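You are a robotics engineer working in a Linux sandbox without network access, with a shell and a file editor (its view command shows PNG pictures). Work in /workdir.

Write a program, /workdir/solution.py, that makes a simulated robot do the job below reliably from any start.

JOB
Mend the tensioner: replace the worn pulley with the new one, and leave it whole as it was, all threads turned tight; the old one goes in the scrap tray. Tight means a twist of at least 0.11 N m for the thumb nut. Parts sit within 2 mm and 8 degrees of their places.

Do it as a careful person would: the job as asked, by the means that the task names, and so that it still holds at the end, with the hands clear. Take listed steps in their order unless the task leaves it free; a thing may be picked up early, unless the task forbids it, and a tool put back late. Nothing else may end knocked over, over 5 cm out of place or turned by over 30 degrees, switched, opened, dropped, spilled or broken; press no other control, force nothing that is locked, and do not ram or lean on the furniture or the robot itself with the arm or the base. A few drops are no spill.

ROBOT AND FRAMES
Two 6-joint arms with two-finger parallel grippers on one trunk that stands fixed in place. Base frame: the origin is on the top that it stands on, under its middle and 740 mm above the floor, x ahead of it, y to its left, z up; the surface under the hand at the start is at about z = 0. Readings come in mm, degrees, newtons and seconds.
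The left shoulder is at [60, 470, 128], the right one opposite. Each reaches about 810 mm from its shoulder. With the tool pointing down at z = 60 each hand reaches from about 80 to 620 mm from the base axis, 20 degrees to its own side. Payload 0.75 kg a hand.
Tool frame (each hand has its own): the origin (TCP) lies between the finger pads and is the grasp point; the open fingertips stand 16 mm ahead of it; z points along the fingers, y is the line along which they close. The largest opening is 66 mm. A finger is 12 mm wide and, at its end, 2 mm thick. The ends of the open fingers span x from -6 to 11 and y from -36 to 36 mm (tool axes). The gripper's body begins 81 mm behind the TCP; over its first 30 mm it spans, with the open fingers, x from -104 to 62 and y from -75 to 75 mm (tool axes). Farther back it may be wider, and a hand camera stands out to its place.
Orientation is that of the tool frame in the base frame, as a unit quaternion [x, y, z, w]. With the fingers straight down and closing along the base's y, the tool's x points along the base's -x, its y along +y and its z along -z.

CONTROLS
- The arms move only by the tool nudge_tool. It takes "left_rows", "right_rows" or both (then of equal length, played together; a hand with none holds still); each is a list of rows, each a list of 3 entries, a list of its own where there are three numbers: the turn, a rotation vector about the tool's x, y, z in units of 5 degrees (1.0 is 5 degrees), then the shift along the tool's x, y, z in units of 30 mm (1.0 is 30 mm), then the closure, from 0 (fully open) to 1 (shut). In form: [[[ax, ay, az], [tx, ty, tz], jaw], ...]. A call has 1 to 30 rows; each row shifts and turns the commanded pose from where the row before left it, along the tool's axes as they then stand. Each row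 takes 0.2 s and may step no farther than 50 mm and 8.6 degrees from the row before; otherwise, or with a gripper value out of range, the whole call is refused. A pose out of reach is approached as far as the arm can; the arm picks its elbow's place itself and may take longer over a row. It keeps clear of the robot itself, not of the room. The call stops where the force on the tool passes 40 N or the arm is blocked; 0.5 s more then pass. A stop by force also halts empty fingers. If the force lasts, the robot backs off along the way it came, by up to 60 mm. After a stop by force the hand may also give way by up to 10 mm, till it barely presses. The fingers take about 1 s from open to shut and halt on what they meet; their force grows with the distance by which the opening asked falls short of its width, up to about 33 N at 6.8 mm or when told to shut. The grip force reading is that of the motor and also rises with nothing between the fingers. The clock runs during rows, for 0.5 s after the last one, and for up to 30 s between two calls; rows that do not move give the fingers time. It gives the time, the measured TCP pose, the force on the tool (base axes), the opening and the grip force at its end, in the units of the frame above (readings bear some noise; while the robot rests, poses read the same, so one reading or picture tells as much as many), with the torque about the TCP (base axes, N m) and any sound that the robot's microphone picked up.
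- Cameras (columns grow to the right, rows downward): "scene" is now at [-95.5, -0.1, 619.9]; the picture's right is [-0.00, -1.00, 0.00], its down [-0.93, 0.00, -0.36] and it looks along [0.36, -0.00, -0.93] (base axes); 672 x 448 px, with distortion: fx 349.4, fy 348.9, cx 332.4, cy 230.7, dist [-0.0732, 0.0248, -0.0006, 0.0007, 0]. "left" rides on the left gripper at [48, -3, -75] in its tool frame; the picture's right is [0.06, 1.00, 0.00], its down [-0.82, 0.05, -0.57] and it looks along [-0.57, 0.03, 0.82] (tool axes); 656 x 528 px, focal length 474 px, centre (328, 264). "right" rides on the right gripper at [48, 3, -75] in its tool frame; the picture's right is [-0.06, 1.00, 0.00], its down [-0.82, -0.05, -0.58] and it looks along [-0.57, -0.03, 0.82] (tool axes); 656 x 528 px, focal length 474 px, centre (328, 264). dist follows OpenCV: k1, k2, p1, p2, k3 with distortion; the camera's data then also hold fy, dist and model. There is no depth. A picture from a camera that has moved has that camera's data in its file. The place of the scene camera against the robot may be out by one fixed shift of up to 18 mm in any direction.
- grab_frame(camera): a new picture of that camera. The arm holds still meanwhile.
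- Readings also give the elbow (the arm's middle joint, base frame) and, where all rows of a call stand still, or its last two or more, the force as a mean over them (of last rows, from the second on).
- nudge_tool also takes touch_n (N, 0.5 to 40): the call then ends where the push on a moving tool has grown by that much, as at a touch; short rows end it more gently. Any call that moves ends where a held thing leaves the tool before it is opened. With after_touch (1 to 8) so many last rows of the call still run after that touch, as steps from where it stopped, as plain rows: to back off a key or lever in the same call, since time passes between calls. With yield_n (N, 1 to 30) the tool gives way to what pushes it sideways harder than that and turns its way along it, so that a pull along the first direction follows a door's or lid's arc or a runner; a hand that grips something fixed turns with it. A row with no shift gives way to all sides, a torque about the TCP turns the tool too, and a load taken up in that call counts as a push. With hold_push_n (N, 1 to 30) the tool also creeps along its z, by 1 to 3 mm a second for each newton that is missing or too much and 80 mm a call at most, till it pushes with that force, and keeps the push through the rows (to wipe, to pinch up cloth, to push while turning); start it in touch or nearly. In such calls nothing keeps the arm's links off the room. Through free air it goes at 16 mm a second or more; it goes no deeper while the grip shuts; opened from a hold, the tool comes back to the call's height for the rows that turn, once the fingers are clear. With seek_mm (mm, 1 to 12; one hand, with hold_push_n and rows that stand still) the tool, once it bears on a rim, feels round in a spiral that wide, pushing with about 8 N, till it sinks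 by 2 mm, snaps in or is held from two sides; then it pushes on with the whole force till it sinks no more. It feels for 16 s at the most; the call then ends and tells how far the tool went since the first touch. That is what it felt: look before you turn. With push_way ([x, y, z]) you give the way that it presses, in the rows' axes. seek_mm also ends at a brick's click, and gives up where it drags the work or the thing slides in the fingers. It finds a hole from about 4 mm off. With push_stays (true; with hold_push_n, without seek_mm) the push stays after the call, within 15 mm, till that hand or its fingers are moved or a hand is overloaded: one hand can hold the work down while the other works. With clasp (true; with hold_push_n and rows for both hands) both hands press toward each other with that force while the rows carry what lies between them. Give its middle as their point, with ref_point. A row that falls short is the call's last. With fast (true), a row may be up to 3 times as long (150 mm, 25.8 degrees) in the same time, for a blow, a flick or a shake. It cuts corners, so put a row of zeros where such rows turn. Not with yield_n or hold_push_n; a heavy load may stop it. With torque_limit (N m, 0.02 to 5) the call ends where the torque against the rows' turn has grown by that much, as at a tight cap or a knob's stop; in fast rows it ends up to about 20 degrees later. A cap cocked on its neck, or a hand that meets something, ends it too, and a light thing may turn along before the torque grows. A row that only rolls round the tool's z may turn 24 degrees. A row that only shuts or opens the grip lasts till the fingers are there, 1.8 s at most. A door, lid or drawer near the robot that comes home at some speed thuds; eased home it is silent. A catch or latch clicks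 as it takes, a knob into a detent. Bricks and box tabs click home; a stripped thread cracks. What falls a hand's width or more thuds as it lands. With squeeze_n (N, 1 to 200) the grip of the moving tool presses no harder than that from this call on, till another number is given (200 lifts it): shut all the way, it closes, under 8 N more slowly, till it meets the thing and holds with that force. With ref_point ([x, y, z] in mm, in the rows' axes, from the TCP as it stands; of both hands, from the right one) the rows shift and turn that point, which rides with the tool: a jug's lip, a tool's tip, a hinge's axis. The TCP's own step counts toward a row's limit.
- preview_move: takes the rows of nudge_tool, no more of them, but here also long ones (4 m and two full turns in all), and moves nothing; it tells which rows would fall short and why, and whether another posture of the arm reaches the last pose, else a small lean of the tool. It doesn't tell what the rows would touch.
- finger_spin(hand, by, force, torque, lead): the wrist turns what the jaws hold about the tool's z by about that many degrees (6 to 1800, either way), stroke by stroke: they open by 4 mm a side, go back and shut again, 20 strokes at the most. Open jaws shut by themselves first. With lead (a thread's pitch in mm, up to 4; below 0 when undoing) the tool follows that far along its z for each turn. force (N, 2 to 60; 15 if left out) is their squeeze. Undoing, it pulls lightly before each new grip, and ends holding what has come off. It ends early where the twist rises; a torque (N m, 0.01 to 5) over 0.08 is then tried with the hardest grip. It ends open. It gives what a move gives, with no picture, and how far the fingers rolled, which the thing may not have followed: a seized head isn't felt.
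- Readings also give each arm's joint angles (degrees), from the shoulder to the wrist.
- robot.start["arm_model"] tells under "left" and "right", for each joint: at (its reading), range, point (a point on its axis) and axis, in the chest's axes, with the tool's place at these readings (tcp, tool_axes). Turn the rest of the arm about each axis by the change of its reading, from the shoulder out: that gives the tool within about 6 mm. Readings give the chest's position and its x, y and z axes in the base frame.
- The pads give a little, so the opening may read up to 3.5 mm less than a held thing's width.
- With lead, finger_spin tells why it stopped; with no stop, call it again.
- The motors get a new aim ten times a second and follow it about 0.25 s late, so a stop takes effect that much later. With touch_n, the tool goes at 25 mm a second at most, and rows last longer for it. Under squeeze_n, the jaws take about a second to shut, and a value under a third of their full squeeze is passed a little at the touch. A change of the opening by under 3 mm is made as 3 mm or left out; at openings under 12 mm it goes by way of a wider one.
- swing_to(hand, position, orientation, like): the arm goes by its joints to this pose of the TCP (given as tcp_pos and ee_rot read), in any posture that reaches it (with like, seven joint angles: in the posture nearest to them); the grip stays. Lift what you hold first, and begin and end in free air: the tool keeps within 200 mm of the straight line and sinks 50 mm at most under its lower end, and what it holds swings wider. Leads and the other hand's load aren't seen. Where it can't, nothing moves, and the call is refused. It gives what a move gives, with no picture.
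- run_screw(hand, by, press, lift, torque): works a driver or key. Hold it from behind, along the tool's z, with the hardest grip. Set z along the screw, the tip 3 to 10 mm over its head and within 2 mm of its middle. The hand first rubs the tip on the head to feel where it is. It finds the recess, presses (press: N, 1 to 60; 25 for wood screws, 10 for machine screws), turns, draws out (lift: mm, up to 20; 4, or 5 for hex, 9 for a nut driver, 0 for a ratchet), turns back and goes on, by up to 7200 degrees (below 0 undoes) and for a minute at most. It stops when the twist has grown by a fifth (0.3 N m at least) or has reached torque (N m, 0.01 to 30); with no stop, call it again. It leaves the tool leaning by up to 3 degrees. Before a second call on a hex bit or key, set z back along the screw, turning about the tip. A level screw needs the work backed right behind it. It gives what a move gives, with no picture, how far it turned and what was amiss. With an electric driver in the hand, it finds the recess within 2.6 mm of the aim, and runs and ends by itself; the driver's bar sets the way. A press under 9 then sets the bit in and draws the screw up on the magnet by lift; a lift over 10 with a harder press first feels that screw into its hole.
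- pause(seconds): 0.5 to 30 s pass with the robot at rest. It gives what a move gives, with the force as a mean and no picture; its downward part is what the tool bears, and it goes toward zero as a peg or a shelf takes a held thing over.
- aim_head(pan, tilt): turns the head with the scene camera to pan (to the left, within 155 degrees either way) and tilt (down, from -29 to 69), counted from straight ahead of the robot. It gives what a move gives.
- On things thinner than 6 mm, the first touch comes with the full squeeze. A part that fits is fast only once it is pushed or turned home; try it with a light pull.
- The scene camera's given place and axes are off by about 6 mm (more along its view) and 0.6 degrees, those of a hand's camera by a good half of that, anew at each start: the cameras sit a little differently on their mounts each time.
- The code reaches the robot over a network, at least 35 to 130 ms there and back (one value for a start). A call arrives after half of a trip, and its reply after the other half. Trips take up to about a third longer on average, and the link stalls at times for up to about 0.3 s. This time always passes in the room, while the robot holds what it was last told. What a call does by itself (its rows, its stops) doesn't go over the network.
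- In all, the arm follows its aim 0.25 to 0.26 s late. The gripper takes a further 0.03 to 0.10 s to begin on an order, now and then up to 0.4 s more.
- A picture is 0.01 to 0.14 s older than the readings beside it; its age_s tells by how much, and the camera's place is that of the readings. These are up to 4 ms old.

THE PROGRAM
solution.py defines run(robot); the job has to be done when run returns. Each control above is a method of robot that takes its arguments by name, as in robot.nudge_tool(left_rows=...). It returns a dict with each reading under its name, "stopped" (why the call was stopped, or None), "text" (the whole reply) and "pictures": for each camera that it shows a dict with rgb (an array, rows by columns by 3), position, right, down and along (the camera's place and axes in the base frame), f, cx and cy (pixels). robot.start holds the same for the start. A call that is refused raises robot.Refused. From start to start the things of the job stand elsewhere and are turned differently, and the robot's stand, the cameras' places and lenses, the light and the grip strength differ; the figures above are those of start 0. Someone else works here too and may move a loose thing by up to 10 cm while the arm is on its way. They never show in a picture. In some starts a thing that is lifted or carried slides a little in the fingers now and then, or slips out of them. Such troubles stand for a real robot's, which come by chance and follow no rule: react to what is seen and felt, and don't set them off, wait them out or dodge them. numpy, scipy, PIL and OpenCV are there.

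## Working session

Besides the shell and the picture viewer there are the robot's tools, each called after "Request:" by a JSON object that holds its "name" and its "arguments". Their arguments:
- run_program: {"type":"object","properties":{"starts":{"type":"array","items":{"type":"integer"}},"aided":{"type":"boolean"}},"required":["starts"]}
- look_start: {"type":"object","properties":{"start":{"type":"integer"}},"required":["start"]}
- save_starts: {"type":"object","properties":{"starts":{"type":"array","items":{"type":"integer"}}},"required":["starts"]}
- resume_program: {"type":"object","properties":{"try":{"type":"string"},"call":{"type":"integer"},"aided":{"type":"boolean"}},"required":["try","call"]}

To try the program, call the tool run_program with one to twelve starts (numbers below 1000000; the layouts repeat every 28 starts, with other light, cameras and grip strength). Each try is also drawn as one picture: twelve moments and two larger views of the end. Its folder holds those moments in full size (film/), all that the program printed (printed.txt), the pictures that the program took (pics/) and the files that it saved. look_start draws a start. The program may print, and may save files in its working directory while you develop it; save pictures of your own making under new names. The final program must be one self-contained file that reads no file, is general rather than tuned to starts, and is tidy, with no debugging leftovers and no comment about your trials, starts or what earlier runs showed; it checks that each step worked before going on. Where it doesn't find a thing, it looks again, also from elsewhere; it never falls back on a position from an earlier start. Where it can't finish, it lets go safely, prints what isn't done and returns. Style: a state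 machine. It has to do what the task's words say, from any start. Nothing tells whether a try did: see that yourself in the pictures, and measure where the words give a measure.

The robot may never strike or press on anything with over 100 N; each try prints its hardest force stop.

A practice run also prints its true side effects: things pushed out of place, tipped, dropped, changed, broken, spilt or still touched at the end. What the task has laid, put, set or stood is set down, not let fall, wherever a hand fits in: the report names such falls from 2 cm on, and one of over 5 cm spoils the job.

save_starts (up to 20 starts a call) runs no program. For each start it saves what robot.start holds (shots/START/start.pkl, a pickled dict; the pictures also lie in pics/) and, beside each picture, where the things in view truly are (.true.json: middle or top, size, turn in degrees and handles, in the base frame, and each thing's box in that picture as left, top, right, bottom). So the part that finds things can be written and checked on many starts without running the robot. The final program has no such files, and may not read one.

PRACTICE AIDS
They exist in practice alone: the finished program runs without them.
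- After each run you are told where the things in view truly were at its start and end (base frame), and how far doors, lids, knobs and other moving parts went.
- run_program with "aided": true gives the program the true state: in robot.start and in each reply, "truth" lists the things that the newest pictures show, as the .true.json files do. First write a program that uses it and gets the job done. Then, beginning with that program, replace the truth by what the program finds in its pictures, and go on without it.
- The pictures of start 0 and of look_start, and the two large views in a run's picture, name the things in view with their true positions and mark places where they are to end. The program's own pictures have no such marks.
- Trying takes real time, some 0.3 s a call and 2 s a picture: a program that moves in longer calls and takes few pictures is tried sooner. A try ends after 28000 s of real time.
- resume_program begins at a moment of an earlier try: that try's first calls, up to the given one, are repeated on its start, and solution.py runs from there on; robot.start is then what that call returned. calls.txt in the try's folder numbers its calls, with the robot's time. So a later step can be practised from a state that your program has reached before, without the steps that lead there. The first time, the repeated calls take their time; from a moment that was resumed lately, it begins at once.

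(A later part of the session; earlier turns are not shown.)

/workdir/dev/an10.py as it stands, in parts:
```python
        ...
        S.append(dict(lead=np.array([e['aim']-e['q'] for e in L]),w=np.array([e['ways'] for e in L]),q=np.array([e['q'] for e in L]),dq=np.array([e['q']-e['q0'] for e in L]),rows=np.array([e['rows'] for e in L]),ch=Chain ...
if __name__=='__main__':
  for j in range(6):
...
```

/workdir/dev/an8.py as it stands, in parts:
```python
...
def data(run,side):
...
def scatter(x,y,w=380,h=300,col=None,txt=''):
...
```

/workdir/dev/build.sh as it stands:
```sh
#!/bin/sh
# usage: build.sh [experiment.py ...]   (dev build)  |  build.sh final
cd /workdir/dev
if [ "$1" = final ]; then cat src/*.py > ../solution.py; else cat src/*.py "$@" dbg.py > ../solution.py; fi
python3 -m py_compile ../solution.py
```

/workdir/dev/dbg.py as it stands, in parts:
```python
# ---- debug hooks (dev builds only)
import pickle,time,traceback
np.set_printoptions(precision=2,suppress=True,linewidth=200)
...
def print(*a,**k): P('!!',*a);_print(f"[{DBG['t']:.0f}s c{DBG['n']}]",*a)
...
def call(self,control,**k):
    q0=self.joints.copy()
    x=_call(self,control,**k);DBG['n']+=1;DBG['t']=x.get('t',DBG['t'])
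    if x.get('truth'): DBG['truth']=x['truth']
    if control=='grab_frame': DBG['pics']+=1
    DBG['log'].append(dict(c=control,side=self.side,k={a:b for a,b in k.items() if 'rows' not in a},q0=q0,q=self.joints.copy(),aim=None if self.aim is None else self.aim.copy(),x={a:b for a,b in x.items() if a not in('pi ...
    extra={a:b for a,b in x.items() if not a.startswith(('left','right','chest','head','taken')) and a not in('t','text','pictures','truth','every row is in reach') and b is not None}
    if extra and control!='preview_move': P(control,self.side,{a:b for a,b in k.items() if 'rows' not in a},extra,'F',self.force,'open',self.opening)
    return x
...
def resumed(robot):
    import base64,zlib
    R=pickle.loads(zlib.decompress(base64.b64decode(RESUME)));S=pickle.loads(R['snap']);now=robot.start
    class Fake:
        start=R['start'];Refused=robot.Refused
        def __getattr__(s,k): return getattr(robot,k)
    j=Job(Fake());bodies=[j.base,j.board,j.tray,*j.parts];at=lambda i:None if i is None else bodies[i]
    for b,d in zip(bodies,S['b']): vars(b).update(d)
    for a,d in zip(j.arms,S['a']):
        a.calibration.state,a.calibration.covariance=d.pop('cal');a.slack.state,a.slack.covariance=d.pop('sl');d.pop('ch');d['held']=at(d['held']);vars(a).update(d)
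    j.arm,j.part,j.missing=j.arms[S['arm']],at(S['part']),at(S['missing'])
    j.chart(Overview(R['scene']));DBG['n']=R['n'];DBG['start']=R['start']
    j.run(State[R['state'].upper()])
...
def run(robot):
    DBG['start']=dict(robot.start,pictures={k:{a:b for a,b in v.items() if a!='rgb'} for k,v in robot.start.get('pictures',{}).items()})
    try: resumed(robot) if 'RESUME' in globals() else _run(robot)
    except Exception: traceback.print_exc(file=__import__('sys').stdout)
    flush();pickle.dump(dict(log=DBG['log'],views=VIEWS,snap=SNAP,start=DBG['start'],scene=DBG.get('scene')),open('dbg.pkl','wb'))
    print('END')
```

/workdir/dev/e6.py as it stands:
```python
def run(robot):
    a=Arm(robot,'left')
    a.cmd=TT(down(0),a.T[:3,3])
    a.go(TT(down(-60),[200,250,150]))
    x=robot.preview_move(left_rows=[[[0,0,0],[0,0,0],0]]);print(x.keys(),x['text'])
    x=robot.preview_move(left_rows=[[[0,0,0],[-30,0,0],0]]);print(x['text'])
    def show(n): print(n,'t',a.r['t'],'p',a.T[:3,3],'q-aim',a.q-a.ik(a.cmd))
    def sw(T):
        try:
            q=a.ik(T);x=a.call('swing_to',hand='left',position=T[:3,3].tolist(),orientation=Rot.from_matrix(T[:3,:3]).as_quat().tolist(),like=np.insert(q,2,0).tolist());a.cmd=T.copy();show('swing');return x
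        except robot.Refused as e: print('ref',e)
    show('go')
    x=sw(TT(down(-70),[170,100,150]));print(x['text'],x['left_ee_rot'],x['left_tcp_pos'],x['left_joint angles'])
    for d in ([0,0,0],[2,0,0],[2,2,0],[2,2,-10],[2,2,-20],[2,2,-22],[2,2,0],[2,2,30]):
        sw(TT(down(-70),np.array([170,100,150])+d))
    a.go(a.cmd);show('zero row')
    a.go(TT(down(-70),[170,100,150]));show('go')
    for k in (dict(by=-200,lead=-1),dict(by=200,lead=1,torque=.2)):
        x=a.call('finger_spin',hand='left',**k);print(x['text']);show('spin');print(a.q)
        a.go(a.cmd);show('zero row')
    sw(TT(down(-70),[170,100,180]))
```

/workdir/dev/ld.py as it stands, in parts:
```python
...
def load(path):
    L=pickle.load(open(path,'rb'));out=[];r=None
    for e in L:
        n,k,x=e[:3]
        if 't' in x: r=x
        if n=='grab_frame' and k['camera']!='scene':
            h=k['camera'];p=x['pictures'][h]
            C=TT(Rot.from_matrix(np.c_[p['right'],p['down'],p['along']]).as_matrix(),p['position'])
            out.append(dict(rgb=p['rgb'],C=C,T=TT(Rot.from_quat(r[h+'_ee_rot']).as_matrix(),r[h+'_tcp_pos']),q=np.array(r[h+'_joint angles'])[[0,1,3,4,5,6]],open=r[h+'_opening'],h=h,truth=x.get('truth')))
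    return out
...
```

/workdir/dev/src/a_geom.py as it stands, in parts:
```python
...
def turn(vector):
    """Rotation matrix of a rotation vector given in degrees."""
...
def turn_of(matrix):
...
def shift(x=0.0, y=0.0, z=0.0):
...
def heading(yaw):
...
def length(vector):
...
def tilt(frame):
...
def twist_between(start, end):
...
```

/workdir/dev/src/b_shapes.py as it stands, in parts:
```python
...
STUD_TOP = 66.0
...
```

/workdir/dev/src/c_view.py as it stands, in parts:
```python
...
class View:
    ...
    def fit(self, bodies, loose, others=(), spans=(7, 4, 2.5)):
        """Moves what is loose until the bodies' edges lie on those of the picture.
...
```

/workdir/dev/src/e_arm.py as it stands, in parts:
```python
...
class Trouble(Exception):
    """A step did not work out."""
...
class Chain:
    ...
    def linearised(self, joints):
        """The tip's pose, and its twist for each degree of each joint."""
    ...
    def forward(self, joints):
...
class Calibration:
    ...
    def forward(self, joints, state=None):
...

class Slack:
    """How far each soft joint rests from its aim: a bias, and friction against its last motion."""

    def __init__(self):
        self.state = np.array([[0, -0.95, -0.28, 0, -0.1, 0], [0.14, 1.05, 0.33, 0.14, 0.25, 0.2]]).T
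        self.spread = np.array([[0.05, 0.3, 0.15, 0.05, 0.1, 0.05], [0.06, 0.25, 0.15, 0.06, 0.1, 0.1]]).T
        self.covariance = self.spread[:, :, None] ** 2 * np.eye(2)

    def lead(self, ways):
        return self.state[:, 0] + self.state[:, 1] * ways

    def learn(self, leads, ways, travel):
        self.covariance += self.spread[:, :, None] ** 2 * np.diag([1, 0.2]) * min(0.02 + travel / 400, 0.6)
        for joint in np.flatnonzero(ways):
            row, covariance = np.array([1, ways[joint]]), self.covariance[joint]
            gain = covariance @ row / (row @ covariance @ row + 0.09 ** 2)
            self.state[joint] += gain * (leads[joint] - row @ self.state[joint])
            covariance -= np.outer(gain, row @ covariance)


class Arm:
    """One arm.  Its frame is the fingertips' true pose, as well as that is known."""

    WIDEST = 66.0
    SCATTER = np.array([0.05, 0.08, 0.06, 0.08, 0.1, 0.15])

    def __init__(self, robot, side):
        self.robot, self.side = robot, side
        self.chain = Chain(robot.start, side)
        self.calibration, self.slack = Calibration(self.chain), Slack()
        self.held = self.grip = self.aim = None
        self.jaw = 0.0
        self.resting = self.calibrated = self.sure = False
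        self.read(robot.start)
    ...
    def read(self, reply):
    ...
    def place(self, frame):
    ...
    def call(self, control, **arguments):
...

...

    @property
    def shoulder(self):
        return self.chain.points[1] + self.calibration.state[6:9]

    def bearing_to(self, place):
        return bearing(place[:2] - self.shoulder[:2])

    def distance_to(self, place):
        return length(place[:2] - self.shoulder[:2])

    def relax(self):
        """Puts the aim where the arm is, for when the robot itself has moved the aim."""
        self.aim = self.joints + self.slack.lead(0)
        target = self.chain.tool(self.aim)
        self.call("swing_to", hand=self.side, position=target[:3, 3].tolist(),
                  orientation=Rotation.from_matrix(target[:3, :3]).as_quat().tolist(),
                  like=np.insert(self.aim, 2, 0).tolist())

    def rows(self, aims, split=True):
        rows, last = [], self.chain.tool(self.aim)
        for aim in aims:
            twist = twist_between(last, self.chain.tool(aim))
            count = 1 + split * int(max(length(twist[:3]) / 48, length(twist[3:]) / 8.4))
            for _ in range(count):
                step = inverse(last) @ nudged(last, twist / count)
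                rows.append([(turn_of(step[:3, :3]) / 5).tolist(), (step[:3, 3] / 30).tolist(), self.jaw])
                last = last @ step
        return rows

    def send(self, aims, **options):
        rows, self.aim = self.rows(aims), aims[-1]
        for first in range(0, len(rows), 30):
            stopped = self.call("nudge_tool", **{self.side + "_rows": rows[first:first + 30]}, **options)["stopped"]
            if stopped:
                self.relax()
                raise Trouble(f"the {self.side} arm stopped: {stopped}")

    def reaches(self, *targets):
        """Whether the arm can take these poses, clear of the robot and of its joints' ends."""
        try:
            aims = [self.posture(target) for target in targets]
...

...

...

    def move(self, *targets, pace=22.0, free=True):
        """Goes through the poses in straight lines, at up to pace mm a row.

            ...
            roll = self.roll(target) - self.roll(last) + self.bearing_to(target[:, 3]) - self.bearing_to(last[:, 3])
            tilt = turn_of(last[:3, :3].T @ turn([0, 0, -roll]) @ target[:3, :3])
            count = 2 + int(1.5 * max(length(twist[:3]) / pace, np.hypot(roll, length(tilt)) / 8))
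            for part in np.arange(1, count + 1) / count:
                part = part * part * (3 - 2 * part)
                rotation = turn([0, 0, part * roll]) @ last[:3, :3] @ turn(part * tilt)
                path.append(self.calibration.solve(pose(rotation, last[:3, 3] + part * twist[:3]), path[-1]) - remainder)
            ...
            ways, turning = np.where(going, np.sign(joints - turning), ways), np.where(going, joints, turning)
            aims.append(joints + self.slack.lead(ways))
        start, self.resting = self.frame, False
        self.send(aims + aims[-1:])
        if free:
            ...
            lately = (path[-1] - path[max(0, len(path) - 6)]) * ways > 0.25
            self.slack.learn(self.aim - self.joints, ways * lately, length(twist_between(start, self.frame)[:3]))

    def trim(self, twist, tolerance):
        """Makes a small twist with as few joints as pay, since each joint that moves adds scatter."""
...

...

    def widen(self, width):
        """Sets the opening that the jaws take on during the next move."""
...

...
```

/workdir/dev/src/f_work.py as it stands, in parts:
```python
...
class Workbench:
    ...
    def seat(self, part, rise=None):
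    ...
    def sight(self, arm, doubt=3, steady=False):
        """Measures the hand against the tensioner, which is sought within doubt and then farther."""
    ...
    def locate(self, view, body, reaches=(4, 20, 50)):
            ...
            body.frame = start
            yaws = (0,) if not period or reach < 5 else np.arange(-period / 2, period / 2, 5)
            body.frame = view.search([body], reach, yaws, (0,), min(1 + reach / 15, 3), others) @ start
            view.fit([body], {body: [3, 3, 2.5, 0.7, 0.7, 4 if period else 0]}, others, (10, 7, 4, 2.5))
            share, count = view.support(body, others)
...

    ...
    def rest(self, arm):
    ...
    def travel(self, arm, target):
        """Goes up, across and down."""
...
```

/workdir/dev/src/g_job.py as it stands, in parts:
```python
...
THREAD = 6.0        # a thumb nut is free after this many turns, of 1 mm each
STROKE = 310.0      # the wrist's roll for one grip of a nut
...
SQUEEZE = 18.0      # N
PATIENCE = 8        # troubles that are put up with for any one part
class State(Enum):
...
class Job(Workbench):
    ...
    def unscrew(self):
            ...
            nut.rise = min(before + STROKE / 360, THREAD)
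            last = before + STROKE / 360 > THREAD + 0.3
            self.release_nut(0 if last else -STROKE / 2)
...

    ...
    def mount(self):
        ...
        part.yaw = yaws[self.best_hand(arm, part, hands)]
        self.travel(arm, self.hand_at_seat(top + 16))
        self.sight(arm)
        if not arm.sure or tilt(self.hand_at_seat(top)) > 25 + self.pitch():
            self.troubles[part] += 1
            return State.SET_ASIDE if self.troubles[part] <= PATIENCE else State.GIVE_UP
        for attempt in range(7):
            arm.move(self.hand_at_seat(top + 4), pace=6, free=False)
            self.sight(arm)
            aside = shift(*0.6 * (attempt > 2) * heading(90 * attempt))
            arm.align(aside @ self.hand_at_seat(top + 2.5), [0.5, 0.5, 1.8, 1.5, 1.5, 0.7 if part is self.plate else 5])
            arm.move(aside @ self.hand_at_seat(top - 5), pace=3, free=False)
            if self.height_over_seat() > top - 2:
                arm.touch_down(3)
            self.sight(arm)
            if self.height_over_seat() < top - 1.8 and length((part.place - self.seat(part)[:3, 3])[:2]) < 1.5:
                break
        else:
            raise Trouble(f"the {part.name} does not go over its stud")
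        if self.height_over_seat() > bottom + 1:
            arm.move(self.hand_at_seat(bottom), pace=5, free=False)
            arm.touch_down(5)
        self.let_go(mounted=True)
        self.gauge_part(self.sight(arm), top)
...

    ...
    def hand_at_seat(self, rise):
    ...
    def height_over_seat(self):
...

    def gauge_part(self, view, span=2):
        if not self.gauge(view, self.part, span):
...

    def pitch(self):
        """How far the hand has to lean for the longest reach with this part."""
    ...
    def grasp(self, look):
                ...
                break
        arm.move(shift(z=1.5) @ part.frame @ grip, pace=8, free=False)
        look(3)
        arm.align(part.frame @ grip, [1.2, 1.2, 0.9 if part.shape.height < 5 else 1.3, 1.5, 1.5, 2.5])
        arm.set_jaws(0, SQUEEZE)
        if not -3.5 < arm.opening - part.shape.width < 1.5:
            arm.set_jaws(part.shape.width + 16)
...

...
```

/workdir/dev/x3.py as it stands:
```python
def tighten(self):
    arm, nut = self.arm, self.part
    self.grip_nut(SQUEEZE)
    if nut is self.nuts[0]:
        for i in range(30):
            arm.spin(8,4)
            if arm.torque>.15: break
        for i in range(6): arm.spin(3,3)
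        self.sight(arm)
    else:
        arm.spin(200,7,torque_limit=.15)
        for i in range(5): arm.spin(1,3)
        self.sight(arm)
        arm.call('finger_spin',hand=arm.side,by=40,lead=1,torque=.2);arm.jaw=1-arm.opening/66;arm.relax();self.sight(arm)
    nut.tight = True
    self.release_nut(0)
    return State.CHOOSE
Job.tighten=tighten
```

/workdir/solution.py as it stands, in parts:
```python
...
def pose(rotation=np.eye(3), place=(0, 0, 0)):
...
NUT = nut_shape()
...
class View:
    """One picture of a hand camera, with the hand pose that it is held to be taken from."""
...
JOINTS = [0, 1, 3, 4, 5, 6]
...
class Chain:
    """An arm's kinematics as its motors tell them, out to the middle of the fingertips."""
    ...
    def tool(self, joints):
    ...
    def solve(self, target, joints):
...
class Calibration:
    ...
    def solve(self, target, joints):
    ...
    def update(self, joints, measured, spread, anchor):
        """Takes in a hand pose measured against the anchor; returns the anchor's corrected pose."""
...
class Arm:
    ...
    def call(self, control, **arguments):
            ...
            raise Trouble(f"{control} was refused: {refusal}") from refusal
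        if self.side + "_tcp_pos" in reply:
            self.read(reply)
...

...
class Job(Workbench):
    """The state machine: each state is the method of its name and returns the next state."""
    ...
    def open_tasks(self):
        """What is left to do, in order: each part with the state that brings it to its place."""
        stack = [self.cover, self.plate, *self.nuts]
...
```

View /tmp/a.png

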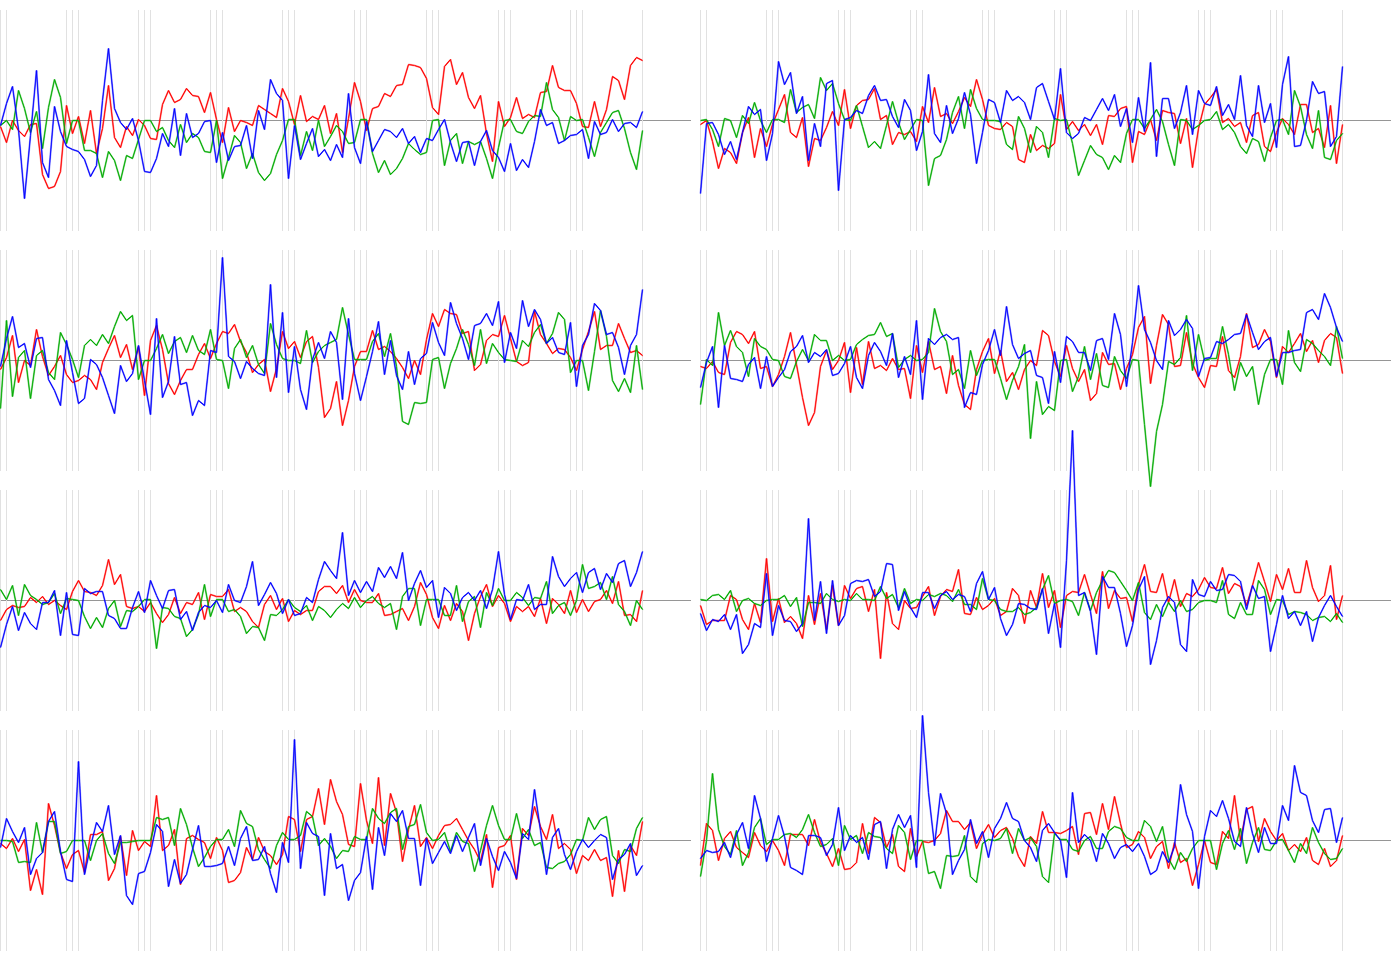

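```bash
cd /workdir/dev; cat > an12.py <<'E'
from an8 import *
for run in sys.argv[1:]:
  for side in('left','right'):
    R,ch=data(run,side)
    for r in R:
        q=r['q'];dq=r['dq']
        if abs(dq[1:3]).max()>2 and abs(dq[1:3]).min()>.3:
            t=ch.forward(q)
            if t[2,3]<60: print(run[4:],side[0],r['n'],'tip',t[:3,3].round().astype(int).tolist(),'q',q[[1,2,4,5]].round().astype(int).tolist(),'dq',dq[[1,2,4]],'lead',r['lead'][[1,2,4]],np.array(r['e']['x'][side+'_force']).round().astype(int).tolist())
print(ch.limits);print(ch.points,ch.zero)
E
python3 an12.py 016_start0 016_start7 016_start25
```

```text
start0 l 88 tip [79, 144, 28] q [6, 121, 55, 0] dq [ -8.55  23.28 -15.57] lead [-0.01 -0.32  0.12] [0, 0, 2]
start0 l 90 tip [82, 143, 11] q [8, 122, 52, 0] dq [ 2.43  0.74 -3.07] lead [ 0.01  0.12 -0.55] [0, -1, 4]
start0 l 96 tip [80, 144, 39] q [5, 119, 59, 0] dq [-3.43 -2.68  6.84] lead [-2.01 -0.61  0.26] [1, -1, -5]
start7 l 94 tip [191, 68, 27] q [19, 100, 59, 2] dq [ 6.41  1.90 -8.47] lead [-0.01 -0.26 -0.09] [0, -1, 3]
start7 l 101 tip [192, 65, 40] q [18, 99, 61, 1] dq [-3.06 -2.64  5.78] lead [-2.37 -0.56  0.01] [1, -1, -5]
start25 l 270 tip [64, 120, 40] q [7, 117, 56, -6] dq [ 6.95 -1.99 -5.74] lead [-0.23 -0.59 -0.44] [-1, 8, 1]
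start25 l 272 tip [64, 124, 17] q [9, 119, 52, -6] dq [ 2.10  2.31 -4.09] lead [-0.14  0.18 -0.18] [0, -3, 2]
start25 l 277 tip [64, 123, 34] q [7, 118, 54, -6] dq [-2.19 -1.32  3.16] lead [-2.14 -0.43 -0.00] [0, 0, -6]
start25 l 292 tip [126, -61, 40] q [44, 56, 83, 1] dq [ 3.54 -2.43  1.96] lead [ 0.32 -1.06  0.96] [-1, 7, 1]
start25 r 86 tip [91, -156, 28] q [3, 125, 52, 1] dq [ -6.69  19.85 -14.14] lead [-0.08  0.32 -0.66] [0, 2, 3]
start25 r 88 tip [91, -157, 7] q [5, 126, 48, 1] dq [ 2.66  1.43 -3.92] lead [ 0.00  0.23 -0.55] [1, 3, 4]
start25 r 94 tip [90, -159, 37] q [2, 123, 55, -1] dq [-4.07 -2.56  7.38] lead [-1.84 -0.50 -0.29] [-1, 0, -6]
start25 r 99 tip [120, -53, 59] q [17, 97, 66, 155] dq [ 2.02  1.79 -3.40] lead [-0.43  0.44 -0.51] [2, 2, 5]
start25 r 174 tip [188, 26, 23] q [37, 71, 72, 0] dq [ 20.32 -22.42   2.10] lead [-0.55  0.41 -0.42] [1, 2, 4]
start25 r 181 tip [183, 25, 33] q [37, 69, 75, 0] dq [-1.28 -3.60  5.68] lead [-3.42  0.27 -0.64] [1, -1, -5]
start25 r 196 tip [21, -187, 23] q [-2, 131, 50, -1] dq [-13.75  30.95 -17.16] lead [ 0.58 -0.61 -0.16] [0, 1, 3]
start25 r 198 tip [21, -184, 3] q [2, 131, 46, -1] dq [ 3.76  0.32 -3.34] lead [ 0.47 -0.34 -0.57] [-2, 1, 3]
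start25 r 204 tip [25, -187, 39] q [-3, 129, 54, -3] dq [-6.07 -2.05  7.24] lead [-1.20 -1.08  0.02] [-1, -1, -6]
start25 r 221 tip [-36, -187, 24] q [1, 128, 51, 0] dq [-17.02  34.38 -18.09] lead [ 0.59 -0.62 -0.34] [1, 2, 3]
start25 r 223 tip [-37, -184, 3] q [4, 129, 46, 1] dq [ 2.86  1.54 -5.36] lead [ 0.35 -0.32 -0.55] [0, 2, 4]
start25 r 228 tip [-36, -186, 35] q [-1, 127, 53, -1] dq [-4.74 -2.24  7.10] lead [-1.33 -1.15 -0.12] [0, -1, -6]
start25 r 233 tip [123, -45, 46] q [19, 97, 63, 12] dq [ 1.81  2.88 -5.50] lead [-0.37  0.48 -0.77] [1, 2, 3]
start25 r 244 tip [157, -280, 42] q [-17, 142, 55, 28] dq [  6.01   5.68 -10.65] lead [-0.15  0.65 -1.03] [1, 0, 4]
start25 r 246 tip [157, -278, 7] q [-11, 146, 45, 27] dq [ 5.66  3.39 -9.61] lead [-0.16  0.72 -0.80] [2, 0, 4]
start25 r 303 tip [-33, -195, 11] q [2, 129, 50, 1] dq [ 11.81   1.56 -11.06] lead [ 0.68 -1.38 -0.35] [2, -5, 2]
[[-175.00 -104.00    2.00 -175.00 -105.00 -175.00]
 [ 175.00   70.00  178.00  175.00  126.00  175.00]]
[[  60.29 -469.98   80.30]
 [  60.29 -469.98  128.30]
 [  26.39 -470.59  432.30]
 [ 210.59 -467.32  510.30]
 [ 302.69 -465.68  549.30]
 [ 301.69 -465.68  444.50]] [  0.99 -17.58  84.64   0.03 113.49   0.92]
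```

```bash
cd /workdir/dev; cat > an13.py <<'E'
from an10 import *
def lead(q,w):
    u,f=np.sin(np.radians([q[1],q[1]+q[2]]));sag=np.array([0,u+.96*f,.31*f,0,.06,0]);return -sag+(np.array([.15,.4,.23,.15,.18,.18])+.53*abs(sag))*w
for g1,g2,d in ((0,0,0),(.1,0,0),(.2,0,0),(.3,0,0),(.45,0,0),(.08,.3,.7),(.08,.2,.8),(.05,.4,.7)):
    E=[]
    for s in S:
        a=np.zeros(6);b=np.zeros(6)
        for q,w,l,n in zip(s['q'],s['w'],s['lead'],s['rows']):
            b=b*d**n;e=(l-lead(q,w)-a-b)*(w!=0);a=a+g1*e;b=b+g2*e
            if n==1:E.append(e)
    print(g1,g2,d,np.round(100*np.sqrt(np.mean(np.square(E),0)),1))
E
python3 an13.py
```

```text
0 0 0 [ 13.70  17.90  25.40  13.10  21.50  20.10]
0.1 0 0 [ 12.60  16.60  22.90  13.00  19.50  19.70]
0.2 0 0 [ 12.50  16.30  22.10  13.30  19.60  20.00]
0.3 0 0 [ 12.50  16.10  21.60  13.70  19.80  20.40]
0.45 0 0 [ 12.70  16.30  21.60  14.30  20.30  21.20]
0.08 0.3 0.7 [ 12.20  15.90  21.50  13.30  19.40  19.90]
0.08 0.2 0.8 [ 12.20  16.00  21.60  13.20  19.30  19.80]
0.05 0.4 0.7 [ 12.20  15.90  21.40  13.40  19.50  19.90]
```

```bash
cd /workdir/dev; python3 - <<'E'
import re
p='src/e_arm.py';s=open(p).read()
a=s.index('class Slack:');b=s.index('class Arm:')
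s=s[:a]+'''class Slack:
    """How far each soft joint rests from its aim: by sag, by friction against its last motion, and by drift."""

    FRICTION = np.array([0.15, 0.4, 0.23, 0.15, 0.18, 0.18])
    SCATTER = np.array([0.1, 0.16, 0.2, 0.13, 0.19, 0.2])

    def __init__(self):
        self.drift = np.zeros(6)

    def aim(self, joints, ways=0):
        """The aim that stops joints there if they come that way, or leaves them at rest."""
        upper, fore = np.sin(np.radians([joints[1], joints[1] + joints[2]]))
        sag = np.array([0, upper + 0.96 * fore, 0.31 * fore, 0, 0.06, 0])
        return joints + self.drift - sag + (self.FRICTION + 0.53 * abs(sag)) * ways

    def learn(self, aim, joints, ways):
        self.drift += 0.25 * abs(ways) * np.clip(aim - self.aim(joints, ways), -0.7, 0.7)


'''+s[b:]
s=s.replace("    SCATTER = np.array([0.05, 0.08, 0.06, 0.08, 0.1, 0.15])\n","")
s=s.replace("        self.aim = self.joints + self.slack.lead(0)\n","        self.slack = Slack()\n        self.aim = self.slack.aim(self.joints)\n")
s=s.replace("aims.append(joints + self.slack.lead(ways))","aims.append(self.slack.aim(joints, ways))")
s=s.replace("        start, self.resting = self.frame, False\n","        self.resting = False\n")
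s=s.replace("self.slack.learn(self.aim - self.joints, ways * lately, length(twist_between(start, self.frame)[:3]))","self.slack.learn(self.aim, self.joints, ways * lately)")
s=s.replace("""            tilt = turn_of(last[:3, :3].T @ turn([0, 0, -roll]) @ target[:3, :3])
            count = 2 + int(1.5 * max(length(twist[:3]) / pace, np.hypot(roll, length(tilt)) / 8))""","""            lean = turn_of(last[:3, :3].T @ turn([0, 0, -roll]) @ target[:3, :3])
            count = 2 + int(1.5 * max(length(twist[:3]) / pace, np.hypot(roll, length(lean)) / 8))""").replace("turn(part * tilt)","turn(part * lean)")
a=s.index('    def trim(self');b=s.index('    def widen(self')
s=s[:a]+'''    @property
    def slopes(self):
        return self.chain.linearised(self.joints + self.calibration.state[:6])[1]

    def trim(self, twist, weights):
        """Makes a small twist with as few joints as pay, since each joint that moves adds scatter."""
        slopes, wanted = weights @ self.slopes, weights @ twist
        best = (np.inf, None)
        for choice in range(1, 64):
            used = (choice >> np.arange(6) & 1).astype(bool)
            step = np.zeros(6)
            step[used] = np.linalg.lstsq(slopes[:, used], wanted, rcond=None)[0]
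            cost = ((slopes @ step - wanted) ** 2).sum() + 0.4 * ((slopes * Slack.SCATTER * used) ** 2).sum()
            if cost < best[0]:
                best = (cost, step)
        ways = np.sign(best[1])
        self.send([self.slack.aim(self.joints + best[1], ways)] * 2)
        self.slack.learn(self.aim, self.joints, ways)

    def align(self, target, tolerance, drop=0.0, tries=12):
        """Trims until the hand is within the tolerance (three shifts, three turns); tells whether it had to.

        With a drop, it stays that far above the target, on the arc that touch_down takes.
        """
        arc = self.slopes[:, 1] / self.slopes[2, 1]
        weights = np.eye(6)
        weights[:2, 2] = -arc[:2] * bool(drop)
        weights /= np.array(tolerance)[:, None]
        point = self.grip if self.held else np.eye(4)
        for attempt in range(tries + 1):
            twist = twist_between(self.frame @ point, target @ point) + drop * arc
            if length(weights @ twist) < (1 + 0.06 * attempt if attempt < tries else 4):
                return attempt > 0
            self.trim(twist, weights)
        raise Trouble(f"the {self.side} hand does not get into place")

    def touch_down(self, depth, gap=2.0):
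        """Lowers the hand by its soft shoulder alone; tells whether it came to rest within depth."""
        goal, height, ways = self.joints, self.frame[2, 3], np.eye(6)[1]
        step = -gap / self.slopes[2, 1]
        while self.frame[2, 3] > height - depth:
            goal, step = goal + (step + 0.22) * ways, 0
            self.send([self.slack.aim(goal, ways)] * 2)
            if goal[1] - self.joints[1] > 0.5:
                return True
        return False

    def set_jaws(self, width, force=200):
        """Opens or shuts the jaws, with no joint pushing either way."""
        neutral = self.slack.aim(self.joints)
        if abs(neutral - self.aim).max() > 0.35:
            self.send([neutral])
        self.widen(width)
        self.call("nudge_tool", **{self.side + "_rows": [[[0, 0, 0], [0, 0, 0], self.jaw]] * 2}, squeeze_n=force)

'''+s[b:]
open(p,'w').write(s)

p='src/f_work.py';s=open(p).read()
s=s.replace("yaws = (0,) if not period or reach < 5 else np.arange(-period / 2, period / 2, 5)","yaws = np.arange(-period / 2, period / 2 + 1, 5) if reach > 5 or period < 90 else (0,)")
s=s.replace("view.fit([body], {body: [3, 3, 2.5, 0.7, 0.7, 4 if period else 0]}","view.fit([body], {body: [3, 3, 0.1, 0.7, 0.7, 4 if period else 0]}")
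open(p,'w').write(s)

p='src/g_job.py';s=open(p).read()
s=s.replace("last = before + STROKE / 360 > THREAD + 0.3","last = before > THREAD - 0.4")
a=s.index("        self.travel(arm, self.hand_at_seat(top + 16))");b=s.index("        if self.height_over_seat() > bottom + 1:")
s=s[:a]+'''        self.travel(arm, self.hand_at_seat(top + 16))
        for attempt in range(7):
            self.sight(arm)
            if not arm.sure or tilt(self.hand_at_seat(top)) > 20 + self.pitch():
                self.troubles[part] += 1
                return State.SET_ASIDE if self.troubles[part] <= PATIENCE else State.GIVE_UP
            arm.move(self.hand_at_seat(top + 5), pace=6)
            aside = shift(*0.6 * (attempt > 2) * heading(90 * attempt))
            for miss in (0.45, 0.55, 0.65):
                self.sight(arm)
                tolerance = [miss, miss, 2.5, 2, 2, 0.8 if part is self.plate else 8]
                if not arm.align(aside @ self.hand_at_seat(top), tolerance, drop=3.5):
                    break
            gap = self.height_over_seat() - top
            arm.touch_down(gap + 2.4, gap)
            self.sight(arm)
            if self.on_stud():
                break
            arm.move(shift(z=10) @ arm.frame, pace=5, free=False)
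        else:
            raise Trouble(f"the {part.name} does not go over its stud")
'''+s[b:]
s=s.replace("""            arm.move(self.hand_at_seat(bottom), pace=5, free=False)
            arm.touch_down(5)
""","""            arm.move(self.hand_at_seat(bottom + 0.5), pace=5, free=False)
            arm.touch_down(5, 1)
""")
s=s.replace("""    def gauge_part(self""","""    def on_stud(self):
        part = self.part
        return (self.arm.sure and part.place[2] < STUD_TOP - 1.7 and tilt(part.frame) < 10
                and length((part.place - self.seat(part)[:3, 3])[:2]) < 1.5)

    def gauge_part(self""")
s=s.replace("arm.set_jaws(0, SQUEEZE)\n        if not -3.5","arm.set_jaws(0)\n        if not -3.5")
s=s.replace("arm.move(shift(z=1.5) @ part.frame @ grip, pace=8, free=False)","arm.move(shift(z=1.5) @ part.frame @ grip, pace=8)")
open(p,'w').write(s)
E
./build.sh x3.py
```

```text
(no output)
```

Request:
{"name": "run_program", "arguments": {"starts": [0,7,25,12], "aided": true}}

```text
start 0: the program ran to its end; ended at 0 s after 0 calls; force stops 0; side effects: none; picture: runs/019_start0/film.png
truly, at the start (base frame, mm): tensioner arm middle [174.0, 110.0, 33.0], turned -97.0 degrees; pulley middle [138.0, 294.0, 21.0], turned -103.0 degrees; pulley middle [170.0, 76.0, 45.0], turned -97.0 degrees; cage side plate middle [174.0, 110.0, 55.0], turned -97.0 degrees; thumb nut middle [178.0, 144.0, 64.0], turned -97.0 degrees; thumb nut middle [170.0, 76.0, 64.0], turned -97.0 degrees; worn pulley middle [178.0, 144.0, 45.0], turned -97.0 degrees; scrap tray top [150.0, -110.0, 4.0], turned -79.0 degrees; orange t-shirt middle [303.0, -500.0, 30.0], its own corners (two of the hem, then the upper outer ends) [[226.0, -479.0, 2.0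], [292.0, -529.0, 5.0], [291.0, -586.0, 1.0], [248.0, -411.0, 1.0]], the middle of its top edge [402.0, -525.0, 9.0], 18% lying open; spare part board middle [138.0, 294.0, 12.0], turned -103.0 degrees
truly, at the end (base frame, mm): tensioner arm middle [174.0, 110.0, 33.0], turned -97.0 degrees; pulley middle [138.0, 294.0, 21.0], turned -103.0 degrees; pulley middle [170.0, 76.0, 45.0], turned -97.0 degrees; cage side plate middle [174.0, 110.0, 55.0], turned -97.0 degrees; thumb nut middle [178.0, 144.0, 64.0], turned -97.0 degrees; thumb nut middle [170.0, 76.0, 64.0], turned -97.0 degrees; worn pulley middle [178.0, 144.0, 45.0], turned -97.0 degrees; scrap tray top [150.0, -110.0, 4.0], turned -79.0 degrees; orange t-shirt middle [303.0, -500.0, 30.0], its own corners (two of the hem, then the upper outer ends) [[226.0, -479.0, 2.0], [292.0, -529.0, 5.0], [291.0, -586.0, 1.0], [248.0, -411.0, 1.0]], the middle of its top edge [402.0, -525.0, 9.0], 18% lying open; spare part board middle [138.0, 294.0, 12.0], turned -103.0 degrees
Traceback (most recent call last):
  File "solution.py", line 1570, in run
    try: resumed(robot) if 'RESUME' in globals() else _run(robot)
                                                      ~~~~^^^^^^^
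  File "solution.py", line 1466, in run
    Job(robot).run()
    ~~~~~~~~~~~~~~^^
  File "solution.py", line 1143, in run
    state = getattr(self, state.name.lower())()
  File "solution.py", line 1528, in g
    b=before(self,*a,**k) if before else None
      ~~~~~~^^^^^^^^^^^^^
  File "solution.py", line 1549, in f
    SNAP[DBG['n']]=(name,snapshot(j))
                         ~~~~~~~~^^^
  File "solution.py", line 1545, in snapshot
    return pickle.dumps(dict(b=[{k:v for k,v in vars(b).items() if k!='shape'} for b in bodies],a=[dict({k:v for k,v in vars(a).items() if k not in('robot','chain','calibration','slack','held')},held=ix(a.held),cal=(a.calibration.state,a.calibration.covariance),sl=(a.slack.state,a.slack.covariance),ch=vars(a.chain)) for a in j.arms],arm=j.arms.index(j.arm),part=ix(j.part),missing=ix(j.missing)))
                                                                                                                                                                                                                                                                          ^^^^^^^^^^^^^
AttributeError: 'Slack' object has no attribute 'state'
[0s c0] END

start 7: the program ran to its end; ended at 0 s after 0 calls; force stops 0; side effects: none; picture: runs/019_start7/film.png
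truly, at the start (base frame, mm): tensioner arm middle [101.0, 101.0, 33.0], turned -89.0 degrees; pulley middle [152.0, 317.0, 21.0], turned -113.0 degrees; pulley middle [102.0, 67.0, 45.0], turned -89.0 degrees; cage side plate middle [101.0, 101.0, 55.0], turned -89.0 degrees; thumb nut middle [100.0, 135.0, 64.0], turned -89.0 degrees; thumb nut middle [102.0, 67.0, 64.0], turned -89.0 degrees; worn pulley middle [100.0, 135.0, 45.0], turned -89.0 degrees; scrap tray top [137.0, -104.0, 4.0], turned -87.0 degrees; orange t-shirt middle [303.0, -450.0, 30.0], its own corners (two of the hem, then the upper outer ends) [[226.0, -429.0, 2.0], [292.0, -479.0, 5.0], [291.0, -536.0, 1.0], [248.0, -361.0, 1.0]], the middle of its top edge [402.0, -475.0, 9.0], 18% lying open; spare part board middle [152.0, 317.0, 12.0], turned -113.0 degrees
truly, at the end (base frame, mm): tensioner arm middle [101.0, 101.0, 33.0], turned -89.0 degrees; pulley middle [152.0, 317.0, 21.0], turned -113.0 degrees; pulley middle [102.0, 67.0, 45.0], turned -89.0 degrees; cage side plate middle [101.0, 101.0, 55.0], turned -89.0 degrees; thumb nut middle [100.0, 135.0, 64.0], turned -89.0 degrees; thumb nut middle [102.0, 67.0, 64.0], turned -89.0 degrees; worn pulley middle [100.0, 135.0, 45.0], turned -89.0 degrees; scrap tray top [137.0, -104.0, 4.0], turned -87.0 degrees; orange t-shirt middle [303.0, -450.0, 30.0], its own corners (two of the hem, then the upper outer ends) [[226.0, -429.0, 2.0], [292.0, -479.0, 5.0], [291.0, -536.0, 1.0], [248.0, -361.0, 1.0]], the middle of its top edge [402.0, -475.0, 9.0], 18% lying open; spare part board middle [152.0, 317.0, 12.0], turned -113.0 degrees
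Traceback (most recent call last):
  File "solution.py", line 1570, in run
    try: resumed(robot) if 'RESUME' in globals() else _run(robot)
                                                      ~~~~^^^^^^^
  File "solution.py", line 1466, in run
    Job(robot).run()
    ~~~~~~~~~~~~~~^^
  File "solution.py", line 1143, in run
    state = getattr(self, state.name.lower())()
  File "solution.py", line 1528, in g
    b=before(self,*a,**k) if before else None
      ~~~~~~^^^^^^^^^^^^^
  File "solution.py", line 1549, in f
    SNAP[DBG['n']]=(name,snapshot(j))
                         ~~~~~~~~^^^
  File "solution.py", line 1545, in snapshot
    return pickle.dumps(dict(b=[{k:v for k,v in vars(b).items() if k!='shape'} for b in bodies],a=[dict({k:v for k,v in vars(a).items() if k not in('robot','chain','calibration','slack','held')},held=ix(a.held),cal=(a.calibration.state,a.calibration.covariance),sl=(a.slack.state,a.slack.covariance),ch=vars(a.chain)) for a in j.arms],arm=j.arms.index(j.arm),part=ix(j.part),missing=ix(j.missing)))
                                                                                                                                                                                                                                                                          ^^^^^^^^^^^^^
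AttributeError: 'Slack' object has no attribute 'state'
[0s c0] END

start 25: the program ran to its end; ended at 0 s after 0 calls; force stops 0; side effects: none; picture: runs/019_start25/film.png
truly, at the start (base frame, mm): tensioner arm middle [147.0, -79.0, 33.0], turned -50.0 degrees; pulley middle [63.0, 133.0, 21.0], turned -65.0 degrees; pulley middle [169.0, -106.0, 45.0], turned -50.0 degrees; cage side plate middle [147.0, -79.0, 55.0], turned -50.0 degrees; thumb nut middle [125.0, -53.0, 64.0], turned -50.0 degrees; thumb nut middle [169.0, -106.0, 64.0], turned -50.0 degrees; worn pulley middle [125.0, -53.0, 45.0], turned -50.0 degrees; scrap tray top [157.0, -283.0, 4.0], turned -71.0 degrees; orange t-shirt middle [304.0, -600.0, 30.0], its own corners (two of the hem, then the upper outer ends) [[226.0, -579.0, 2.0], [292.0, -629.0, 5.0], [291.0, -686.0, 1.0], [248.0, -511.0, 1.0]], the middle of its top edge [402.0, -625.0, 9.0], 18% lying open; scrap tray middle [157.0, -283.0, 13.0], turned -71.0 degrees
truly, at the end (base frame, mm): tensioner arm middle [147.0, -79.0, 33.0], turned -50.0 degrees; pulley middle [63.0, 133.0, 21.0], turned -65.0 degrees; pulley middle [169.0, -106.0, 45.0], turned -50.0 degrees; cage side plate middle [147.0, -79.0, 55.0], turned -50.0 degrees; thumb nut middle [125.0, -53.0, 64.0], turned -50.0 degrees; thumb nut middle [169.0, -106.0, 64.0], turned -50.0 degrees; worn pulley middle [125.0, -53.0, 45.0], turned -50.0 degrees; scrap tray top [157.0, -283.0, 4.0], turned -71.0 degrees; orange t-shirt middle [304.0, -600.0, 30.0], its own corners (two of the hem, then the upper outer ends) [[226.0, -579.0, 2.0], [292.0, -629.0, 5.0], [291.0, -686.0, 1.0], [248.0, -511.0, 1.0]], the middle of its top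 edge [402.0, -625.0, 9.0], 18% lying open; scrap tray middle [157.0, -283.0, 13.0], turned -71.0 degrees
Traceback (most recent call last):
  File "solution.py", line 1570, in run
    try: resumed(robot) if 'RESUME' in globals() else _run(robot)
                                                      ~~~~^^^^^^^
  File "solution.py", line 1466, in run
    Job(robot).run()
    ~~~~~~~~~~~~~~^^
  File "solution.py", line 1143, in run
    state = getattr(self, state.name.lower())()
  File "solution.py", line 1528, in g
    b=before(self,*a,**k) if before else None
      ~~~~~~^^^^^^^^^^^^^
  File "solution.py", line 1549, in f
    SNAP[DBG['n']]=(name,snapshot(j))
                         ~~~~~~~~^^^
  File "solution.py", line 1545, in snapshot
    return pickle.dumps(dict(b=[{k:v for k,v in vars(b).items() if k!='shape'} for b in bodies],a=[dict({k:v for k,v in vars(a).items() if k not in('robot','chain','calibration','slack','held')},held=ix(a.held),cal=(a.calibration.state,a.calibration.covariance),sl=(a.slack.state,a.slack.covariance),ch=vars(a.chain)) for a in j.arms],arm=j.arms.index(j.arm),part=ix(j.part),missing=ix(j.missing)))
                                                                                                                                                                                                                                                                          ^^^^^^^^^^^^^
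AttributeError: 'Slack' object has no attribute 'state'
[0s c0] END

start 12: the program ran to its end; ended at 0 s after 0 calls; force stops 0; side effects: none; picture: runs/019_start12/film.png
truly, at the start (base frame, mm): tensioner arm middle [148.0, 62.0, 33.0], turned -81.0 degrees; pulley middle [133.0, 248.0, 21.0], turned -97.0 degrees; pulley middle [153.0, 29.0, 45.0], turned -81.0 degrees; cage side plate middle [148.0, 62.0, 55.0], turned -81.0 degrees; thumb nut middle [142.0, 96.0, 64.0], turned -81.0 degrees; thumb nut middle [153.0, 29.0, 64.0], turned -81.0 degrees; worn pulley middle [142.0, 96.0, 45.0], turned -81.0 degrees; scrap tray top [131.0, -249.0, 4.0], turned -100.0 degrees; tensioner leaflet middle [363.0, 40.0, 133.0], turned -84.0 degrees; scrap tray middle [131.0, -249.0, 13.0], turned -100.0 degrees; spare part board middle [133.0, 248.0, 12.0], turned -97.0 degrees
truly, at the end (base frame, mm): tensioner arm middle [148.0, 62.0, 33.0], turned -81.0 degrees; pulley middle [133.0, 248.0, 21.0], turned -97.0 degrees; pulley middle [153.0, 29.0, 45.0], turned -81.0 degrees; cage side plate middle [148.0, 62.0, 55.0], turned -81.0 degrees; thumb nut middle [142.0, 96.0, 64.0], turned -81.0 degrees; thumb nut middle [153.0, 29.0, 64.0], turned -81.0 degrees; worn pulley middle [142.0, 96.0, 45.0], turned -81.0 degrees; scrap tray top [131.0, -249.0, 4.0], turned -100.0 degrees; tensioner leaflet middle [363.0, 40.0, 133.0], turned -84.0 degrees; scrap tray middle [131.0, -249.0, 13.0], turned -100.0 degrees; spare part board middle [133.0, 248.0, 12.0], turned -97.0 degrees
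Traceback (most recent call last):
  File "solution.py", line 1570, in run
    try: resumed(robot) if 'RESUME' in globals() else _run(robot)
                                                      ~~~~^^^^^^^
  File "solution.py", line 1466, in run
    Job(robot).run()
    ~~~~~~~~~~~~~~^^
  File "solution.py", line 1143, in run
    state = getattr(self, state.name.lower())()
  File "solution.py", line 1528, in g
    b=before(self,*a,**k) if before else None
      ~~~~~~^^^^^^^^^^^^^
  File "solution.py", line 1549, in f
    SNAP[DBG['n']]=(name,snapshot(j))
                         ~~~~~~~~^^^
  File "solution.py", line 1545, in snapshot
    return pickle.dumps(dict(b=[{k:v for k,v in vars(b).items() if k!='shape'} for b in bodies],a=[dict({k:v for k,v in vars(a).items() if k not in('robot','chain','calibration','slack','held')},held=ix(a.held),cal=(a.calibration.state,a.calibration.covariance),sl=(a.slack.state,a.slack.covariance),ch=vars(a.chain)) for a in j.arms],arm=j.arms.index(j.arm),part=ix(j.part),missing=ix(j.missing)))
                                                                                                                                                                                                                                                                          ^^^^^^^^^^^^^
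AttributeError: 'Slack' object has no attribute 'state'
[0s c0] END
```

```bash
cd /workdir/dev; sed -i "s/sl=(a.slack.state,a.slack.covariance)/sl=a.slack.drift/; s/a.slack.state,a.slack.covariance=d.pop('sl')/a.slack.drift=d.pop('sl')/; s/except Exception: traceback.print_exc(file=__import__('sys').stdout)/except Exception as e: traceback.print_exc(file=LOGF);print('CRASH',repr(e))/" dbg.py
cat > mock.py <<'E'
#!/usr/bin/env python3
# mock.py [start] [failure rate]: runs solution.py against an ideal arm with stubbed hand vision, to catch typos
import sys,os,pickle,numpy as np
os.makedirs('/tmp/mock',exist_ok=True);os.chdir('/tmp/mock')
G={};exec(compile(open('/workdir/solution.py').read(),'/workdir/solution.py','exec'),G);globals().update({k:v for k,v in G.items() if k not in('print','__name__')})
st=pickle.load(open(f'/workdir/shots/{sys.argv[1] if len(sys.argv)>1 else 0}/start.pkl','rb'));J=[];rate=float(sys.argv[2]) if len(sys.argv)>2 else 0;rng=np.random.default_rng()
init=Job.__init__
def ini(s,r): init(s,r);J.append(s)
Job.__init__=ini
def sup(s,b,o=()):
    if not hasattr(s,'bad'): s.bad={}
    r=(0. if s.bad.setdefault(b.name,rng.random()<rate) else 1.,400)
    if hasattr(s,'seen'): s.seen[b.name]=dict(sup=r)
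    return r
View.support=sup;View.search=lambda s,*a,**k:np.eye(4);View.fit=lambda s,b,loose,*a,**k:{m:np.full(6,.1) for m in loose}
class R:
    class Refused(Exception): pass
    start=st
    def __init__(s):
        s.ch={k:Chain(st,k) for k in('left','right')};s.q={k:np.array(st[k+'_joint angles'])[JOINTS] for k in s.ch};s.aim=dict(s.q);s.jaw=dict(left=0,right=0);s.t=0;s.tq=0;s.lost=False
    def go(s,k,T):
        a=s.aim[k]=s.ch[k].solve(T,s.aim[k]);S=Slack();q=s.q[k];old=q
        for _ in range(2): q=np.clip(old,a-(S.aim(q,1)-q),a-(S.aim(q,-1)-q))
        if sys._getframe(2) and any(f.name=='touch_down' for f in __import__('traceback').extract_stack()):
            j=J[0];p=j.arm.held
            if not p or p.place[2]<3 or (p is j.worn and p.place[2]<6) or abs(p.place[2]-p.seat[2,3]-6*(p.shape is NUT))<1: q=old
        s.q[k]=q
    def reply(s,stopped=None):
        s.t+=1;r=dict(t=s.t,stopped=stopped,text='',pictures=st['pictures'])
        for k,q in s.q.items():
            T=s.ch[k].tool(q);r.update({k+'_tcp_pos':T[:3,3],k+'_ee_rot':Rotation.from_matrix(T[:3,:3]).as_quat(),k+'_joint angles':np.insert(q,2,0),k+'_force':[0,0,0],k+'_moment':[0,0,s.tq],k+'_opening':66*(1-s.jaw[k]) if s.jaw[k]<1 or s.lost else J[0].part.shape.width-.7})
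        return r
    def nudge_tool(s,**a):
        for k in s.q:
            T=s.ch[k].tool(s.aim[k]);rows=a.get(k+'_rows',[]);assert len(rows)<=30
            for r,t,j in rows:
                assert length(t)*30<=50 and (length(r)*5<=8.6 or (length(r[:2])+length(t)==0 and abs(r[2])*5<=24)) and 0<=j<=1
                T=T@pose(turn(5*np.array(r)),30*np.array(t));s.jaw[k]=j
                if length(r)+length(t)>1e-9: s.go(k,T)
                s.tq=min(max(s.tq+.1*r[2],0),.25) if j==1 and J[0].part.rise<.7 and not J[0].arm.held else 0
                s.lost=j==1 and (s.lost or rng.random()<rate/20)
        return s.reply('torque' if s.tq>a.get('torque_limit',9) else None)
    def swing_to(s,hand,position,orientation,like): s.go(hand,pose(Rotation.from_quat(orientation).as_matrix(),position));return s.reply()
    def __getattr__(s,k): return lambda **a:s.reply()
r=R();run(r);print('calls',r.t,'left to do',[(p.name,s.name) for p,s in J[0].open_tasks()])
E
chmod +x mock.py; ./build.sh x3.py; time ./mock.py 0 | tail; tail -5 /tmp/mock/log.txt | cut -c1-200
```

```text
[4s c4] SURVEY: the left arm fell short
[4s c4] END
calls 4 left to do [('second thumb nut', 'SET_ASIDE'), ('first thumb nut', 'SET_ASIDE'), ('side plate', 'SET_ASIDE'), ('bearing cover', 'SET_ASIDE'), ('worn pulley', 'SCRAP'), ('new pulley', 'MOUNT'), ('bearing cover', 'MOUNT'), ('side plate', 'MOUNT'), ('first thumb nut', 'MOUNT'), ('second thumb nut', 'MOUNT')]
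[0s c0 p0] STATE survey None left
[4s c4 p0] !! SURVEY: the left arm fell short
[4s c4 p0] STATE recover None left
[4s c4 p0] STATE give_up None left
[4s c4 p0] !! END
real	0m0.714s
user	0m0.783s
sys	0m0.086s
```

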